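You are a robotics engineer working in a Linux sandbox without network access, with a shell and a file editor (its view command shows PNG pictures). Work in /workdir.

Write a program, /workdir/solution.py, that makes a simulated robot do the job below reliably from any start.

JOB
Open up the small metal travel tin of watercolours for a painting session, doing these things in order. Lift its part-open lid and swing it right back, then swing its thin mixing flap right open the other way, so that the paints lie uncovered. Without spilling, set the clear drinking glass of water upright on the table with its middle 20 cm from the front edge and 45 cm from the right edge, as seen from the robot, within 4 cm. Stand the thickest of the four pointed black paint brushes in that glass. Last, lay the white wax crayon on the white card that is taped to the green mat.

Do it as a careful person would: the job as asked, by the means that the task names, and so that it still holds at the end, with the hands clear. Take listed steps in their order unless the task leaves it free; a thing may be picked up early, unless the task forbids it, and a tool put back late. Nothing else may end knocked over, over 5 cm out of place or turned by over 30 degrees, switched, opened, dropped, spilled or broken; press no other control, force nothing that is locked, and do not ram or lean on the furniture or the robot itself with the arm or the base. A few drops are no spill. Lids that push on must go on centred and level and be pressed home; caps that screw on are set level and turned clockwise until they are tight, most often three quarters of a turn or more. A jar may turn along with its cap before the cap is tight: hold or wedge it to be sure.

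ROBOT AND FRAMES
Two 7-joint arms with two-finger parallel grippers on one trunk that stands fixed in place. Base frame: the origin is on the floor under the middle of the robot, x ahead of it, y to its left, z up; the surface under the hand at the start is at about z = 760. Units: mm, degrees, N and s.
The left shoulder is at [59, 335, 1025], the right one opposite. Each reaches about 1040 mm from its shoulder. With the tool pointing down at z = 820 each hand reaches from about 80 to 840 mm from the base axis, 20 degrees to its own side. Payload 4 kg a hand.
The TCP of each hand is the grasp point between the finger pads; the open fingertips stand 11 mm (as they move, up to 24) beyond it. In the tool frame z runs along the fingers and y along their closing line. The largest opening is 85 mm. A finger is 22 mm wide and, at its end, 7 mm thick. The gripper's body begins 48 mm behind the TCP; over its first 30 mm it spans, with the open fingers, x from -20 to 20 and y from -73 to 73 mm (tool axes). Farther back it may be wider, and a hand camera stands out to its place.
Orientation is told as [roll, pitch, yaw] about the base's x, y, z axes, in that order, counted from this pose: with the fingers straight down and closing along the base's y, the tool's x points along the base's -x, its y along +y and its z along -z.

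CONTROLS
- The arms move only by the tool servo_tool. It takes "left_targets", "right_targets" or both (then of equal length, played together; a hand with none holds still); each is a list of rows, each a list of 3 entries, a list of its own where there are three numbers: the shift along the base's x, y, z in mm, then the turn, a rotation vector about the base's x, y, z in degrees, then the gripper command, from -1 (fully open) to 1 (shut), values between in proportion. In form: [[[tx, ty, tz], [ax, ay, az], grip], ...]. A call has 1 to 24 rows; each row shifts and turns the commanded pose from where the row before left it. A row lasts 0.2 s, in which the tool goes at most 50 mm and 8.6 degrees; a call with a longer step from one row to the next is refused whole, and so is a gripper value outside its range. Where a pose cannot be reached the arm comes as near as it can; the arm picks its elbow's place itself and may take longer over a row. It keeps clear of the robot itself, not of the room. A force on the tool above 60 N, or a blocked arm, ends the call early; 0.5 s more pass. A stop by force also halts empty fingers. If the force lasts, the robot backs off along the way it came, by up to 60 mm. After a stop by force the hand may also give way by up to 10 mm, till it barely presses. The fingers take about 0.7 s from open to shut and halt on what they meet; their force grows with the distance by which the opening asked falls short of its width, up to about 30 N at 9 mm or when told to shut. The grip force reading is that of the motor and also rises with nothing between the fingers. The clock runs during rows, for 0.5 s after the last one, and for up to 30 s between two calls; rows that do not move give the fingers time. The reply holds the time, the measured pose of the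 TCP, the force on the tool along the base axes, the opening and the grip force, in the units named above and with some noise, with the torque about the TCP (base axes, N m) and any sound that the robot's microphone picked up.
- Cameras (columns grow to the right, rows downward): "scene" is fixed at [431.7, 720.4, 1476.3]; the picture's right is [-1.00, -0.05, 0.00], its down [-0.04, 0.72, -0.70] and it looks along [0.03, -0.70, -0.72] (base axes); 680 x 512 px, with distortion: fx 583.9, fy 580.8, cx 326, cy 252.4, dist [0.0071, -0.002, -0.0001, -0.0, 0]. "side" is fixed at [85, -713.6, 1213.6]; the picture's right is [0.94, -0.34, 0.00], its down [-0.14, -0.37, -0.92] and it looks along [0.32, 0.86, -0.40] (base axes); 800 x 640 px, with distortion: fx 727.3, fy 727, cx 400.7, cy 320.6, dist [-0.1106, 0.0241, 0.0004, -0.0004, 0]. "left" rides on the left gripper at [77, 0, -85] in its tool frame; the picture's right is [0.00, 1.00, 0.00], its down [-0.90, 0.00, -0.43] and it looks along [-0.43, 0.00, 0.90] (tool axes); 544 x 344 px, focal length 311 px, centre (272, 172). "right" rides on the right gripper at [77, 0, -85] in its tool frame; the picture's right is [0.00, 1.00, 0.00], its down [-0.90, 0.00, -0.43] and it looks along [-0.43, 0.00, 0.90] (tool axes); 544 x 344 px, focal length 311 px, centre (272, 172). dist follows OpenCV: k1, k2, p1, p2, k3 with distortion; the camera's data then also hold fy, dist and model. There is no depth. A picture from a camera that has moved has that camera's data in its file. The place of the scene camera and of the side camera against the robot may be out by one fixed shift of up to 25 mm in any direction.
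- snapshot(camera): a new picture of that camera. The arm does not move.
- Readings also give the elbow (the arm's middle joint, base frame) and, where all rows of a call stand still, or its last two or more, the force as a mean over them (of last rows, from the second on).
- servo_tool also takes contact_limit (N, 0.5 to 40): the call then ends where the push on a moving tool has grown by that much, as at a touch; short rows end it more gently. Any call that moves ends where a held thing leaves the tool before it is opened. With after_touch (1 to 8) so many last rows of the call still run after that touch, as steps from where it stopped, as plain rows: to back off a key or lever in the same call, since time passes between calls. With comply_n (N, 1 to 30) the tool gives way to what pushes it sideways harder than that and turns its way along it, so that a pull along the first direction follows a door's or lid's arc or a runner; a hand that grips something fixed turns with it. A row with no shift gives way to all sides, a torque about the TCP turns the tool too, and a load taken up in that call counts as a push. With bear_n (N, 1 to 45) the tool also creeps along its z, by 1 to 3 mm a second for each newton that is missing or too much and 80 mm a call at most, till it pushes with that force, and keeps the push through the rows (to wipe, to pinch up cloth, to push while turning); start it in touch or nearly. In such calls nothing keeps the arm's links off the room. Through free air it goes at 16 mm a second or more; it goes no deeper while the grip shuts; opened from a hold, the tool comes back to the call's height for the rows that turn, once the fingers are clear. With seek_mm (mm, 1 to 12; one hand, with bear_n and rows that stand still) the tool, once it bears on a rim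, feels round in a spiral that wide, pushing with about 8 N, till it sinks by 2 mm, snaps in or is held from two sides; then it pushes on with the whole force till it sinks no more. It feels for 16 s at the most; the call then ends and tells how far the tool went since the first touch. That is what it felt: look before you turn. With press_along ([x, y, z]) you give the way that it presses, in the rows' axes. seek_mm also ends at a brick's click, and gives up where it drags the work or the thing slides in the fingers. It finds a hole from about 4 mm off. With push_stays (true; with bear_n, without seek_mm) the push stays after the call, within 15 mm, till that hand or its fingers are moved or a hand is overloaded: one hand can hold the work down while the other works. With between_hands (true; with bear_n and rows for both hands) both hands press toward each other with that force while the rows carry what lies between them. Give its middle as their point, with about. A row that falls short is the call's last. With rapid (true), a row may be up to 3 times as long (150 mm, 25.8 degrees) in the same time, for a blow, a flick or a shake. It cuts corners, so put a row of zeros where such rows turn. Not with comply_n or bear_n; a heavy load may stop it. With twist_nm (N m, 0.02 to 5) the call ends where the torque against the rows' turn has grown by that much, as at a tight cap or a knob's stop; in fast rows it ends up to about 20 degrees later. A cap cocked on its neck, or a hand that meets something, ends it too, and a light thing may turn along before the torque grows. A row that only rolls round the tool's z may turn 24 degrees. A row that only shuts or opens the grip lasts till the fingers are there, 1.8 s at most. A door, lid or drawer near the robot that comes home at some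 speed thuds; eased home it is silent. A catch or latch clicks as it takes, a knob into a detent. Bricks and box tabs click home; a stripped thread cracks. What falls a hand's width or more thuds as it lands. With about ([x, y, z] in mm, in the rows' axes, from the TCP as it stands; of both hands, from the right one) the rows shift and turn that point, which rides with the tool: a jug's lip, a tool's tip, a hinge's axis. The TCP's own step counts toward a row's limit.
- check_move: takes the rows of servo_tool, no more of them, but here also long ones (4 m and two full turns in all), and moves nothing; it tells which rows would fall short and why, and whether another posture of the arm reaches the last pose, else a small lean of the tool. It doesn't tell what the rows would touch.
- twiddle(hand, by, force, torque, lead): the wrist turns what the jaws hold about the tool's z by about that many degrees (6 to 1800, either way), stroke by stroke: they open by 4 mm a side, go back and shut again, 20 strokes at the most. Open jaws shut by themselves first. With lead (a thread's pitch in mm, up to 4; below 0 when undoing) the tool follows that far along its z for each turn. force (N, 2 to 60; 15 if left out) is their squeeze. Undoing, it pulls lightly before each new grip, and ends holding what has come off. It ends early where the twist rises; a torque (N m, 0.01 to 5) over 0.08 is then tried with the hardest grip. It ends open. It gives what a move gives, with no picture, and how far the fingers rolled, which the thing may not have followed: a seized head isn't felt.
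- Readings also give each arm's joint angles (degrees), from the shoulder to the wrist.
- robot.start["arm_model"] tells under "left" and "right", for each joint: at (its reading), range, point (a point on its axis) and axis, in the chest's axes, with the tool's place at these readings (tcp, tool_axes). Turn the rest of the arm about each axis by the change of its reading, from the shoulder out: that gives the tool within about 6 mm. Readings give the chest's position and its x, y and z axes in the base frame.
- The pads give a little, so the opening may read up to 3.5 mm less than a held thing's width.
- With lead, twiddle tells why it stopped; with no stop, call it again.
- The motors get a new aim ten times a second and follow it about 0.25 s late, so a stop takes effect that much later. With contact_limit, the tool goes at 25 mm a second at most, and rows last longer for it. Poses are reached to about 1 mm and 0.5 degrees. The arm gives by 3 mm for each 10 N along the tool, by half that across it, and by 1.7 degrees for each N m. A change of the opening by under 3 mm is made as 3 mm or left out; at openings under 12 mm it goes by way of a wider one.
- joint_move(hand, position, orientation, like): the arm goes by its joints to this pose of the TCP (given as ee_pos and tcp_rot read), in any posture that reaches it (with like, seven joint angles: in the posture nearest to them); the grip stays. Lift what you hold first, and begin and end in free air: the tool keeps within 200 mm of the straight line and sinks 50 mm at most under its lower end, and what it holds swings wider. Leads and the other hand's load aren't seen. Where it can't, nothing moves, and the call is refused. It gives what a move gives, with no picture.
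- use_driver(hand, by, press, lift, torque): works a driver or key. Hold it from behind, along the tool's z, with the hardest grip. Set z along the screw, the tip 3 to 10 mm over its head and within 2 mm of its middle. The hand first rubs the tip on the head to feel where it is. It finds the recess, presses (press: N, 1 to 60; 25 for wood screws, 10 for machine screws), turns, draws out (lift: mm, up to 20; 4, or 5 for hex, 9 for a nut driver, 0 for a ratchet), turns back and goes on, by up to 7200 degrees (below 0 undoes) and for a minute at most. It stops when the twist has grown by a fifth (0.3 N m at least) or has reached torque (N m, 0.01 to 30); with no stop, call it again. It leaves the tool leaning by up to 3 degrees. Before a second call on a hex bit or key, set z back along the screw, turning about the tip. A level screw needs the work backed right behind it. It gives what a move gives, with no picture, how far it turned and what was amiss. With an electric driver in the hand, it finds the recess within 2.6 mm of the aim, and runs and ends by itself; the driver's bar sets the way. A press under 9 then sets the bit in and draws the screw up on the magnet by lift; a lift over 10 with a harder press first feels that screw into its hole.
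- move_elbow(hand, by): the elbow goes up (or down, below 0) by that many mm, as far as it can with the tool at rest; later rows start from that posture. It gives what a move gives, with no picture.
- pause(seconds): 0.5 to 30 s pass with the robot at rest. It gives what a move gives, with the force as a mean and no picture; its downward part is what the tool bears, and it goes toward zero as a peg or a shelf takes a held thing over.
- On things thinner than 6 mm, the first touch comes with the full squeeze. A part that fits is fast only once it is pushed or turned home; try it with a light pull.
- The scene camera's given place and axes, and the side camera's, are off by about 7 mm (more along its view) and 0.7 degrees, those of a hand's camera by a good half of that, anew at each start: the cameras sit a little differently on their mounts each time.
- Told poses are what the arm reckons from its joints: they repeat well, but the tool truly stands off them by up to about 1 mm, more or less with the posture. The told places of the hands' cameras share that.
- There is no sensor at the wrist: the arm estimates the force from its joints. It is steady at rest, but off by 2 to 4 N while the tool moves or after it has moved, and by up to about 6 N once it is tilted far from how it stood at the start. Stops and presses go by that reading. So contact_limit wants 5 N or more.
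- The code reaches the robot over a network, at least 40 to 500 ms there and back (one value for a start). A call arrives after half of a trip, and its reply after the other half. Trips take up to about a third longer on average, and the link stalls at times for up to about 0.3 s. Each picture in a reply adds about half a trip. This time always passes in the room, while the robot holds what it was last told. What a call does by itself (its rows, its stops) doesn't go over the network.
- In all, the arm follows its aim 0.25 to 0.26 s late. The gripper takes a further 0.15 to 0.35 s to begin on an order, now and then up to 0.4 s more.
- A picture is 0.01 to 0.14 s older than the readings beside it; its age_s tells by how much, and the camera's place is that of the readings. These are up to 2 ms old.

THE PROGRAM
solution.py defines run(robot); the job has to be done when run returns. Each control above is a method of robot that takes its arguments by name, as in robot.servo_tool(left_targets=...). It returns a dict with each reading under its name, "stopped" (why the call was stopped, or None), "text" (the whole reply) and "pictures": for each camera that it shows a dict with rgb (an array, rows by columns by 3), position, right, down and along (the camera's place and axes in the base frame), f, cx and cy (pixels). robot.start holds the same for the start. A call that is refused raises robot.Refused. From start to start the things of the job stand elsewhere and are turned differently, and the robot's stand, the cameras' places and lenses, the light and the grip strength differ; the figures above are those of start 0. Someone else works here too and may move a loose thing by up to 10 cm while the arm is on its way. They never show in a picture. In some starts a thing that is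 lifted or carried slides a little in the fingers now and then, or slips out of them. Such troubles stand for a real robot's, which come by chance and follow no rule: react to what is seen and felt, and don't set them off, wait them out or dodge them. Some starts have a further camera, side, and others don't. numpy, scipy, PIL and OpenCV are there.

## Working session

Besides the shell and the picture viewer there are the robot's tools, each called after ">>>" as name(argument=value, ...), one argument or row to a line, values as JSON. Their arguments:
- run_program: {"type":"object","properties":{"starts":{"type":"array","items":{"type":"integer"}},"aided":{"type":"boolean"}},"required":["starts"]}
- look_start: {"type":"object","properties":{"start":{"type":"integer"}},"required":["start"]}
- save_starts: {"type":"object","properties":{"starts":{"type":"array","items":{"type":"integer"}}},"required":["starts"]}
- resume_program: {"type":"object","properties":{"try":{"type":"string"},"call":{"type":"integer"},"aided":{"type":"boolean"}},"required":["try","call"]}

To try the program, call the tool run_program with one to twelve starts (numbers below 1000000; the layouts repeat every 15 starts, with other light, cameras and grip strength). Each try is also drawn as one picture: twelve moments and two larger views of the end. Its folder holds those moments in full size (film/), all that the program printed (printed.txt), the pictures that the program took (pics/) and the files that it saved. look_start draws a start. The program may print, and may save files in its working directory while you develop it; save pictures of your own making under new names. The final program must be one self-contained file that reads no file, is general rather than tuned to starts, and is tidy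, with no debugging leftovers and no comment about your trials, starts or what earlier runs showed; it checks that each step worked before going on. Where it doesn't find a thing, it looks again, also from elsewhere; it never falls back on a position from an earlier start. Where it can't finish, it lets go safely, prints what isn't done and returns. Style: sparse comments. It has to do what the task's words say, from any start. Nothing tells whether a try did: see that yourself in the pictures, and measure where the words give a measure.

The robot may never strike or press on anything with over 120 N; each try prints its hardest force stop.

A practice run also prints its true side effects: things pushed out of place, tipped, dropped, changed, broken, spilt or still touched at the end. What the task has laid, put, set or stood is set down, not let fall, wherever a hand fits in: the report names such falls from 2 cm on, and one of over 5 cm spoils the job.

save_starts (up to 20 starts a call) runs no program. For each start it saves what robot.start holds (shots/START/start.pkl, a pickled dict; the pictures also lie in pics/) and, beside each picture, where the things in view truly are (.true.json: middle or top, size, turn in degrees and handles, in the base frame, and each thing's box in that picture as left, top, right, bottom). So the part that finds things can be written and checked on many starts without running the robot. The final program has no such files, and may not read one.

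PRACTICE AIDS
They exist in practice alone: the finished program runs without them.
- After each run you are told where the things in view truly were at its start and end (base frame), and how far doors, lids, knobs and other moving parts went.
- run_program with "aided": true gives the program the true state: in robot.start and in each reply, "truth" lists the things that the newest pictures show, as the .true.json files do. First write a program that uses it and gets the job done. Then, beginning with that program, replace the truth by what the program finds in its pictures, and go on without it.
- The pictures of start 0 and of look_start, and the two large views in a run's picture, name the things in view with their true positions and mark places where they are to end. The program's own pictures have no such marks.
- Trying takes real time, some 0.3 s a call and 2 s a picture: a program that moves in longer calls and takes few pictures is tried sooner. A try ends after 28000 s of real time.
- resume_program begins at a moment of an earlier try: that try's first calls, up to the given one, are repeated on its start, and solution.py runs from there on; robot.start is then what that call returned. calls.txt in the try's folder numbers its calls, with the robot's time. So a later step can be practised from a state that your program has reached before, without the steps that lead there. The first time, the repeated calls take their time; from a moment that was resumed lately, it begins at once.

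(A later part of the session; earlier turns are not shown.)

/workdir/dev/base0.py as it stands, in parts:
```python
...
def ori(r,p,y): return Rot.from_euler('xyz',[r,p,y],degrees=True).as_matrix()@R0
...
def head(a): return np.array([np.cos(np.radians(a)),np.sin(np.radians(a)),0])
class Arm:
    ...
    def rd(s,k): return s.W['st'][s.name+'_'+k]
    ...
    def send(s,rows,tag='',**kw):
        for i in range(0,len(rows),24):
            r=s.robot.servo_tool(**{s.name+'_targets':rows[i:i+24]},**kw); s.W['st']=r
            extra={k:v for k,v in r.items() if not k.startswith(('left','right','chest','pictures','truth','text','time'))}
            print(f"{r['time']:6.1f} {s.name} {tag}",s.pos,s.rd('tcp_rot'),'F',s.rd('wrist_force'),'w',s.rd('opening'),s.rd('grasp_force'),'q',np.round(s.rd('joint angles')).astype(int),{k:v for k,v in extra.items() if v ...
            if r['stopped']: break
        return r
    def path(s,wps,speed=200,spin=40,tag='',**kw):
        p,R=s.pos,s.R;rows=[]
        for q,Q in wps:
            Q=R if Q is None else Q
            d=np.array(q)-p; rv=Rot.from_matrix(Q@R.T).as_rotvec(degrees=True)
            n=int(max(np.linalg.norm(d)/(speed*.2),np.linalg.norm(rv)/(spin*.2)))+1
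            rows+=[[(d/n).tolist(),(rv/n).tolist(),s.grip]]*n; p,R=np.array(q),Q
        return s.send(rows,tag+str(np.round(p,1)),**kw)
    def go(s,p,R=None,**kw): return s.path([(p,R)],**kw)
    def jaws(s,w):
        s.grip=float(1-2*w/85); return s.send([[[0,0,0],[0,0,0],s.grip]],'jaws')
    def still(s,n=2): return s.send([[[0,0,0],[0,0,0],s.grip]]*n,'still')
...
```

```bash
cd /workdir; cat > dev/e3.py <<'E'
import builtins,pickle
LOG=open('log.txt','w')
def print(*a): builtins.print(*a,file=LOG,flush=True)
np.set_printoptions(suppress=True,precision=1)
DATA=[]
def run(robot):
    try: job(robot)
    finally: pickle.dump(DATA,open('data.pkl','wb'))
def job(robot):
    W={'st':robot.start}; L=Arm(robot,'left',W); Rr=Arm(robot,'right',W); K={}
    for t in robot.start['truth']:
        if 'centre' in t: K[t['name']]=t
    def shot(cam,tag,name=None):
        r=robot.snapshot(camera=cam)
        for t in r['truth']:
            if 'centre' in t: K[t['name']]=t
        DATA.append(dict(tag=tag,cam=cam,pic=r['pictures'][cam],st={k:v for k,v in W['st'].items() if k.startswith(('left','right'))},truth=dict(K)))
        if name:
            t=K[name];print('   TRUTH',tag,name,t['centre'],t.get('yaw'),t.get('tilt'),t.get('now'),'' if any(x['name']==name for x in r['truth']) else 'UNSEEN');return t
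    def rows(A,p,yaw,lean=0):
        p0=A.pos;R=A.R;n=int(max((abs(yaw-A.yaw)**2+abs(lean-A.lean)**2)**.5/7.5,np.linalg.norm(p-p0)/40))+1;out=[]
        for k in range(1,n+1):
            Q=ori(0,A.lean+(lean-A.lean)*k/n,A.yaw+(yaw-A.yaw)*k/n)
            out.append([((p-p0)/n).tolist(),Rot.from_matrix(Q@R.T).as_rotvec(degrees=True).tolist(),A.grip]);R=Q
        A.yaw,A.lean=yaw,lean
        return out+[[[0,0,0],[0,0,0],A.grip]]*2
    def mv(A,p,yaw,lean=0): A.send(rows(A,np.array(p,float),yaw,lean),'mv'+str(np.round(p)))
    def both(p,yaw,lean,tag):
        a=rows(L,np.array(p),yaw,lean);b=rows(Rr,np.array(p)*[1,-1,1],-yaw,lean);n=max(len(a),len(b))
        a+=a[-1:]*(n-len(a));b+=b[-1:]*(n-len(b))
        r=W['st']=robot.servo_tool(left_targets=a,right_targets=b);print(tag,r['stopped'],L.pos,L.rd('tcp_rot'),L.rd('joint angles'),Rr.pos,Rr.rd('tcp_rot'),Rr.rd('joint angles'))
        shot('left',tag);shot('right',tag)
    L.yaw=L.lean=Rr.yaw=Rr.lean=0
    both([310,250,1160],8,0,'A')
    both([480,185,1060],90,0,'B')
    both([450,220,1020],180,0,'C')
    both([620,170,1080],180,25,'D')
    H=np.array(K['watercolour tin lid']['pivot']); u=head(-11); goal=H*[1,1,0]+[-245,-110,0]
    card=H*[1,1,0]+[32,236,764]
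    mv(L,[380,450,1100],150)
    A=Rr;A.jaws(0)
    R=ori(0,25,-191); z=R[:,2]
    def arc(H,u,th,r,depth):
        t=np.radians(th); d=-np.cos(t)*u+np.sin(t)*UP; n=-np.sin(t)*u-np.cos(t)*UP
        return H+r*d+n*(11*abs(R[:,0]@n)-depth)-25*z
    tip=H-41*u+UP*54
    mv(A,tip-25*z+[0,0,100],-191,25);shot('right','tin_hi')
    mv(A,tip-25*z+[0,0,30],-191,25);shot('right','tin_lo')
    A.go(tip-25*z,R,speed=60)
    A.path([(arc(H,u,th,50,5),R) for th in range(75,151,15)],speed=30,contact_limit=8)
    mv(A,tip-25*z+[30,0,50],-191,25);shot('right','tin_lid','watercolour tin lid')
    F=H-68*u
    p=arc(F,-u,85,50,0)+18*u
    A.go(p,R,speed=60)
    A.path([(arc(F,-u,th,48,0),R) for th in range(90,151,15)],speed=30,contact_limit=8)
    A.go(A.pos+[0,0,30])
    mv(A,tip-25*z+[-15,0,130],-191,25);shot('right','tin_open','mixing flap')
    A.jaws(85)
    n='brush glass'
    for z in (1000,930,875,875):
        g=np.array(K[n]['centre'])*[1,1,0]
        mv(A,g+[0,0,z],-120); shot('right','glass%d'%z,n)
    A.go(g+[0,0,830],contact_limit=6,speed=25)
    A.jaws(0);shot('right','glass_held',n)
    A.go(g+[0,0,850],speed=30);A.still()
    for f in (.5,1):
        A.go(g+(goal-g)*f+[0,0,850],speed=60);A.still();shot('right','glass_carry',n)
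    A.go(goal+[0,0,827],contact_limit=6,speed=12)
    A.jaws(85);A.go(goal+[0,0,930],speed=60);A.still()
    goal=np.array(shot('right','glass_set',n)['centre'])*[1,1,0]
    n='thick paint brush'
    if K[n]['centre'][1]>60:
        mv(A,A.pos+[0,0,70],-120);mv(A,[380,-450,1100],-150);A=L
    A.jaws(30)
    def wind(y): return (y+10)%360-10 if A is L else (y-10)%360-350
    def bp():
        t=K[n];d=head(t['yaw']);return np.array(t['centre'])*[1,1,0]-28*d,d,wind(t['yaw']+180)
    p,d,y=bp();mv(A,p+70*d+[0,0,1000],y);shot(A.name,'brush1000',n)
    p,d,y=bp();mv(A,p+70*d+[0,0,900],y);shot(A.name,'brush900',n)
    p,d,y=bp();mv(A,p+[0,0,900],y);mv(A,p+[0,0,810],y);shot(A.name,'brush810',n)
    p,d,y=bp();A.go(p+[0,0,786],contact_limit=6,speed=25);shot(A.name,'brush786',n)
    if np.linalg.norm(bp()[0]-p)>5:
        mv(A,p+[0,0,900],y);p,d,y=bp();mv(A,p+[0,0,900],y);mv(A,p+[0,0,810],y);A.go(p+[0,0,786],contact_limit=6,speed=25)
    A.jaws(0)
    A.go(A.pos+[0,0,20],speed=50);shot(A.name,'brush_held',n)
    A.go(A.pos+[0,0,130]);az=240 if A is L else -25
    e=head(az);R=ori(0,-54,az);R1=ori(0,-62,az)
    def tcp(tip,R): return tip-140.5*R[:,0]-21*R[:,2]
    mv(A,goal+40*e+[0,0,1010],az);shot(A.name,'brush_swung',n)
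    mv(A,tcp(goal+[0,0,875],R1),az,-62);shot(A.name,'brush_over',n)
    A.go(tcp(goal-20*e+[0,0,790],R1),R1,speed=50)
    A.go(tcp(goal-27*e+[0,0,773],R),R,speed=20,contact_limit=6);A.lean=-54;shot(A.name,'brush_in',n)
    A.jaws(30)
    A.go(A.pos-70*R[:,2],speed=60);A.still();shot(A.name,'brush_left',n)
    mv(A,A.pos+[0,0,80],az,-54);mv(A,goal+30*e+[0,0,1020],az);shot(A.name,'brush_top',n)
    if A is Rr: mv(A,[380,-450,1100],-60)
    A=L;A.jaws(30);n='white wax crayon'
    def cp():
        t=K[n];return np.array(t['centre'])*[1,1,0],(t['yaw']-100)%180+100
    for z in (1020,900,810):
        p,y=cp();mv(A,p+[0,0,z],y);shot('left','crayon%d'%z,n)
    A.go(p+[0,0,786],contact_limit=6,speed=25);shot('left','crayon786',n);shot('scene','scene',n)
    if np.linalg.norm(cp()[0]-p)>5:
        mv(A,p+[0,0,1000],y);shot('left','crayon_lost',n);p,y=cp()
        if np.linalg.norm(p-goal)<150: return
        mv(A,p+[0,0,900],y);mv(A,p+[0,0,810],y);A.go(p+[0,0,786],contact_limit=6,speed=25)
    A.jaws(0)
    A.go(A.pos+[0,0,30],speed=50);shot('left','crayon_held',n)
    mv(A,card+[-15,0,50],194 if card[0]<780 else 104);shot('left','crayon_over',n)
    A.go(card+[-15,0,23],contact_limit=5,speed=15)
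    A.jaws(30);mv(A,A.pos+[-60,0,130],A.yaw);shot('left','crayon_laid',n)
E
cat dev/base0.py dev/e3.py > solution.py
```

```text
(no output)
```

>>> run_program(
  starts=[3],
  aided=true,
)

```text
start 3: the program ran to its end; ended at 141 s after 102 calls; force stops 0; side effects: none; picture: runs/006_start3/film.png
truly, at the start (base frame, mm): watercolour tin lid middle [711.0, -39.0, 809.0], turned to 70.0 degrees (shut 0.0, open 180.0); mixing flap middle [649.0, -27.0, 804.0], turned to 85.0 degrees (shut 0.0, open 180.0); brush glass middle [447.0, -253.0, 806.0], turned 168.0 degrees; front of the craft table top [405.0, 150.0, 760.0], turned -90.0 degrees; thick paint brush middle [416.0, 183.0, 766.0], turned 152.0 degrees; brush glass top [447.0, -253.0, 772.0], turned 168.0 degrees; white wax crayon middle [445.0, 327.0, 764.0], turned 70.0 degrees; watercolour card middle [747.0, 196.0, 764.0], turned -76.0 degrees; brown paint pan middle [655.0, -77.0, 766.0], turned -101.0 degrees; dark indigo paint pan middle [658.0, -61.0, 766.0], turned -101.0 degrees; roll of paper tape middle [595.0, -360.0, 766.0], turned -90.0 degrees; pink paint pan middle [661.0, -45.0, 766.0], turned -101.0 degrees; dark green paint pan middle [690.0, -82.0, 766.0], turned -101.0 degrees; red paint pan middle [693.0, -62.0, 766.0], turned -101.0 degrees; orange pan of yellow paint middle [665.0, -23.0, 766.0], turned -101.0 degrees; watercolour tin middle [681.0, -33.0, 766.0], turned -101.0 degrees
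truly, at the end (base frame, mm): watercolour tin lid middle [749.0, -47.0, 764.0], turned to 180.0 degrees (shut 0.0, open 180.0); mixing flap middle [618.0, -21.0, 771.0], turned to 180.0 degrees (shut 0.0, open 180.0); brush glass middle [470.0, -150.0, 806.0], turned 168.0 degrees; front of the craft table top [405.0, 150.0, 760.0], turned -90.0 degrees; thick paint brush middle [464.0, 158.0, 766.0], turned 161.0 degrees; white wax crayon middle [732.0, 197.0, 768.0], turned 14.0 degrees; watercolour card middle [747.0, 196.0, 764.0], turned -76.0 degrees; bottom-edge tape strip middle [679.0, 180.0, 764.0], turned -76.0 degrees; large craft mat middle [743.0, 187.0, 761.0], turned -88.0 degrees; small craft mat middle [749.0, 196.0, 762.0], turned -76.0 degrees; left-edge tape strip middle [736.0, 249.0, 764.0], turned -167.0 degrees; right-edge tape strip middle [761.0, 143.0, 764.0], turned -166.0 degrees; top-edge tape strip middle [815.0, 212.0, 764.0], turned -76.0 degrees; thin paint brush middle [692.0, 365.0, 764.0], turned 7.0 degrees; crimson paint pan middle [673.0, 17.0, 766.0], turned -101.0 degrees; fine paint brush middle [672.0, 373.0, 763.0], turned 4.0 degrees
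truly, parts that move: watercolour tin lid turns from 0 (shut) to 180 (open) degrees: 70 at the start, 70 to 180 on the way, 180 at the end; mixing flap turns from 0 (shut) to 180 (open) degrees: 85 at the start, 85 to 180 on the way, 180 at the end
```

```bash
cd /workdir; ls runs/006_start3; cut -c1-230 runs/006_start3/log.txt | sed 's/  */ /g; s/F \[[^]]*\]//' | grep -v -E "jaws|still"
```

```text
calls.txt
data.pkl
film
film.png
log.txt
pics
printed.txt
solution.py
A None [ 309.8 249.5 1160.1] [0.0, 0.1, 7.9] [-13.8, -7.1, -25.9, 91.3, -3.2, 95.2, 159.8] [ 310.2 -249.7 1160.3] [-0.1, -0.2, -8.0] [-38.7, -9.3, -44.7, 90.9, -6.4, 95.5, 165.7]
B None [ 480.3 184.9 1059.4] [-0.1, 0.1, 90.0] [2.4, 20.5, -24.1, 80.7, 8.3, 80.4, 63.5] [ 479.9 -184.8 1060.4] [0.4, 0.2, -89.9] [-8.4, 23.4, -41.6, 80.5, 15.5, 81.4, 57.1]
C None [ 450.7 220.2 1020.8] [0.2, -0.4, 179.7] [9.9, 15.4, -7.0, 93.4, 1.6, 71.7, -16.9] [ 449.9 -220.3 1020. ] [-0.3, 0.1, 180.0] [-1.1, 16.2, -21.4, 93.7, 5.9, 71.1, -21.5]
D None [ 620.2 170.1 1080.3] [0.0, 25.2, -179.7] [17.3, 20.9, -4.6, 79.8, 12.8, 56.4, -26.4] [ 619.8 -169.9 1079.6] [0.1, 24.9, -179.9] [8.6, 22.0, -17.6, 79.3, 19.3, 57.8, -30.8]
 16.5 left mv[ 380 450 1100] [ 379.6 449.6 1099.9] [0.0, 0.1, 150.0]  w 85.3 0.1 q [-19 4 2 92 0 84 51] 
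 20.4 right mv[664. -30. 950.] [663.7 -30.7 949.5] [0.4, 25.0, 169.1]  w 0.0 25.3 q [ 30 42 -9 68 30 56 -60] 
 22.1 right mv[664. -30. 880.] [665.1 -30.3 878.9] [-0.4, 24.8, 168.8]  w 0.0 24.2 q [ 30 46 -7 74 32 46 -65] 
 23.6 right [664.4 -30.2 849.7] [664.2 -30. 850.1] [-0.2, 25.3, 168.8]  w 0.0 25.4 q [ 32 48 -5 75 33 42 -67] 
 28.3 right [749.1 -46.6 817.2] [749.5 -47.4 817.7] [0.3, 25.0, 169.0]  w 0.0 24.9 q [ 25 60 -9 58 32 48 -58] 
 30.0 right mv[694. -30. 900.] [694.2 -30.1 900.1] [-0.1, 24.8, 169.3]  w 0.0 25.0 q [ 28 49 -9 65 31 52 -60] 
 TRUTH tin_lid watercolour tin lid [749.0, -47.0, 764.0] None None 180.0 
 32.1 right [669.1 -31.1 844.6] [668.9 -30.8 844.9] [0.2, 25.2, 169.0]  w 0.0 24.6 q [ 31 50 -5 74 33 43 -67] 
 35.9 right [601.5 -17.9 827.5] [601.4 -17.3 827.5] [-0.1, 24.9, 169.0]  w 0.0 25.1 q [ 37 46 -3 86 36 37 -78] 
 36.8 right [601.4 -17.3 857.5] [601.1 -17.3 856.9] [-0.1, 24.8, 169.0]  w 0.0 25.1 q [ 36 43 -4 85 35 40 -75] 
 38.7 right mv[649. -30. 980.] [649.5 -30.7 980.3] [0.0, 24.9, 168.9]  w 0.0 25.3 q [ 30 39 -9 68 28 59 -59] 
 TRUTH tin_open mixing flap [618.0, -21.0, 771.0] None None 180.0 
 44.1 right mv[ 447. -253. 1000.] [ 447.8 -253.1 1000.1] [0.0, 0.4, -120.0]  w 85.3 0.1 q [-19 19 -40 98 13 68 36] 
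 TRUTH glass1000 brush glass [447.0, -253.0, 806.0] 168.0 0 None 
 45.8 right mv[ 447. -253. 930.] [ 446.4 -252.3 929.9] [-0.1, -0.1, -120.0]  w 85.3 0.1 q [-17 24 -39 105 18 57 31] 
 TRUTH glass930 brush glass [447.0, -253.0, 806.0] 168.0 0 None 
 47.5 right mv[ 447. -253. 875.] [ 447.6 -253.3 874.9] [-0.2, -0.1, -120.0]  w 85.3 0.1 q [-14 29 -35 110 22 48 27] 
 TRUTH glass875 brush glass [447.0, -253.0, 806.0] 168.0 0 None 
 49.0 right mv[ 447. -253. 875.] [ 446.8 -252.8 875. ] [0.4, -0.2, -120.0]  w 85.3 0.0 q [-14 29 -35 110 23 48 26] 
 TRUTH glass875 brush glass [447.0, -253.0, 806.0] 168.0 0 None 
 52.1 right [ 447. -253. 830.] [ 446.7 -252.9 829.6] [0.3, -0.2, -120.0]  w 85.3 0.2 q [-11 34 -31 113 27 40 23] 
 TRUTH glass_held brush glass [447.0, -253.0, 806.0] 168.0 0 None 
 55.7 right [ 447. -253. 850.] [ 446.6 -253. 850.3] [0.4, -0.2, -120.0]  w 78.5 30.0 q [-12 31 -33 112 25 44 25] 
 58.4 right [ 458.5 -201.5 850. ] [ 458.2 -201.5 849.5] [0.4, -0.2, -120.0]  w 78.5 29.4 q [ -4 34 -32 108 25 46 19] 
 TRUTH glass_carry brush glass [458.0, -202.0, 826.0] 168.0 0 None 
 61.4 right [ 470. -150. 850.] [ 470.7 -150.2 849.9] [0.4, -0.2, -120.0]  w 78.5 29.4 q [ 3 36 -31 102 25 49 14] 
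 TRUTH glass_carry brush glass [470.0, -150.0, 826.0] 168.0 0 None 
 65.7 right [ 470. -150. 827.] [ 471.1 -149.7 830.1] [0.4, -0.1, -120.0]  w 78.5 29.5 q [ 3 39 -31 103 27 46 12] {'stopped in row 10 (right hand)': "the force on the tool changed by as much as was asked;
 69.4 right [ 470. -150. 930.] [ 469.8 -149.7 930.2] [0.5, -0.1, -120.1]  w 85.3 0.1 q [ 0 30 -36 96 20 61 18] 
 TRUTH glass_set brush glass [470.0, -150.0, 806.0] 168.0 0 None 
 72.2 right mv[ 470. -150. 1000.] [ 469.4 -150.1 1000.3] [-0.3, 0.3, -120.0]  w 85.3 0.1 q [ -2 26 -38 88 16 72 22] 
 75.0 right mv[ 380 -450 1100] [ 380.3 -450.1 1100.2] [0.1, -0.2, -149.7]  w 85.3 0.1 q [-39 5 -21 92 2 84 49] 
 82.6 left mv[ 379. 203. 1000.] [ 379.2 212.4 1003.4] [0.2, -0.1, -35.3]  w 29.9 0.2 q [ 13 8 -9 107 1 66 -166] 
 83.8 left mv[ 379. 203. 1000.] [ 379.4 202.4 1000.2] [0.2, -0.2, -28.2]  w 29.9 0.0 q [ 14 8 -8 107 2 65 -175] 
 TRUTH brush1000 thick paint brush [416.0, 183.0, 766.0] 152.0 0 None 
 85.7 left mv[379. 203. 900.] [379.1 203.1 899.7] [-0.2, 0.4, -27.7]  w 29.9 0.0 q [ 17 17 -5 117 2 46 -176] 
 TRUTH brush900 thick paint brush [416.0, 183.0, 766.0] 152.0 0 None 
 87.4 left mv[441. 170. 900.] [440.4 169.6 899.4] [0.2, -0.1, -28.2]  w 29.9 0.1 q [ 23 24 0 106 0 50 -175] 
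 89.1 left mv[441. 170. 810.] [441.3 169.9 810.2] [-0.2, 0.0, -27.9]  w 29.9 0.0 q [ 33 34 15 112 -14 36 -161] 
 TRUTH brush810 thick paint brush [416.0, 183.0, 766.0] 152.0 0 None 
 91.0 left [440.7 169.9 786. ] [440.2 170. 786. ] [-0.2, 0.1, -27.9]  w 29.9 0.0 q [ 34 37 17 113 -19 33 -157] 
 TRUTH brush786 thick paint brush [416.0, 183.0, 766.0] 152.0 0 None 
 93.8 left [440.3 169.8 806.3] [440.2 170.2 806.2] [-0.2, 0.0, -27.9]  w 10.9 30.9 q [ 35 34 18 112 -18 36 -158] 
 TRUTH brush_held thick paint brush [416.0, 183.0, 786.0] 152.0 0 None 
 95.6 left [440.2 170.2 936.2] [440.4 170.2 936.9] [-0.2, -0.1, -27.9]  w 0.0 23.5 q [ 40 21 24 103 -10 58 -164] {'stopped in row 4 (left hand)': 'the held thing left the tool; the commanded pose is n
 99.3 left mv[ 450. -185. 1010.] [ 449.7 -184.5 1009.8] [0.2, -0.1, -120.0]  w 0.0 23.2 q [ 53 52 2 31 -2 96 -112] 
 TRUTH brush_swung thick paint brush [464.0, 158.0, 766.0] 161.0 45 None 
 102.6 left mv[ 446. -191. 1009.] [ 446.2 -190.9 1008.8] [0.2, -62.0, -120.3]  w 0.0 23.6 q [ 15 53 -29 68 -43 67 -73] 
 TRUTH brush_over thick paint brush [464.0, 158.0, 766.0] 161.0 45 None 
 105.3 left [ 456.3 -173.7 923.9] [ 455.8 -173.1 923.7] [0.1, -62.0, -120.2]  w 0.0 23.1 q [ 13 60 -29 71 -43 63 -64] 
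 107.4 left [ 450.7 -183.4 899. ] [ 451.1 -184.6 900.6] [-0.5, -53.8, -119.3]  w 0.0 23.2 q [ 18 57 -24 71 -40 59 -69] 
 TRUTH brush_in thick paint brush [464.0, 158.0, 766.0] 161.0 45 None 
 110.7 left [ 479.3 -135.5 941.7] [ 479.5 -134.3 941.5] [-0.4, -53.7, -119.3]  w 29.9 0.0 q [ 13 54 -24 69 -38 67 -70] 
 TRUTH brush_left thick paint brush [464.0, 158.0, 766.0] 161.0 45 None 
 113.9 left mv[ 479. -135. 1021.] [ 479.7 -135.4 1021.1] [0.4, -53.8, -120.5]  w 29.9 0.1 q [ 14 49 -23 64 -38 74 -77] 
 116.5 left mv[ 455. -176. 1020.] [ 454.2 -175.9 1020.5] [0.1, -0.5, -120.0]  w 29.9 0.1 q [ 52 51 1 31 -1 98 -112] 
 TRUTH brush_top thick paint brush [464.0, 158.0, 766.0] 161.0 45 None 
 121.4 left mv[ 445. 327. 1020.] [ 445. 327.3 1020.2] [-0.1, 0.2, -110.0]  w 29.9 0.2 q [ 11 12 13 98 -3 70 -67] 
 TRUTH crayon1020 white wax crayon [445.0, 327.0, 764.0] 70.0 0 None 
 123.5 left mv[445. 327. 900.] [445.6 326.6 900.3] [-0.1, 0.2, -110.0]  w 29.9 0.1 q [ 9 21 12 111 -5 49 -65] 
 TRUTH crayon900 white wax crayon [445.0, 327.0, 764.0] 70.0 0 None 
 125.4 left mv[445. 327. 810.] [444.4 327.7 809.8] [0.2, 0.0, -110.0]  w 29.9 0.1 q [ 7 31 9 117 -9 32 -61] 
 TRUTH crayon810 white wax crayon [445.0, 327.0, 764.0] 70.0 0 None 
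 127.3 left [445. 327. 786.] [444.4 326.2 785.1] [0.1, 0.0, -110.0]  w 29.9 0.1 q [ 6 34 8 118 -10 28 -60] 
 TRUTH crayon786 white wax crayon [445.0, 327.0, 764.0] 70.0 0 None 
 TRUTH scene white wax crayon [445.0, 327.0, 764.0] 70.0 0 None 
 130.9 left [444.7 326.3 815.6] [444.9 326.3 815.4] [0.1, 0.0, -110.0]  w 8.3 30.5 q [ 6 30 8 117 -8 33 -63] 
 TRUTH crayon_held white wax crayon [445.0, 327.0, 794.0] 70.0 0 None 
 133.9 left mv[732. 196. 814.] [732.6 195.6 814.5] [0.0, -0.1, -165.8]  w 8.3 31.2 q [ 10 65 -4 39 3 76 -27] 
 TRUTH crayon_over white wax crayon [733.0, 196.0, 793.0] 14.0 1 None 
 137.2 left [732. 196. 787.] [731.4 196.4 789.6] [0.0, -0.1, -165.8]  w 8.3 30.8 q [ 10 66 -3 41 3 73 -27] {'stopped in row 10 (left hand)': "the force on the tool changed by as much as was asked; the comman
 140.3 left mv[671. 196. 920.] [671.3 196.3 919.5] [0.1, 0.1, -166.3]  w 30.4 0.1 q [ 11 49 -4 54 3 77 -28] 
 TRUTH crayon_laid white wax crayon [732.0, 197.0, 768.0] 14.0 0 None 
```

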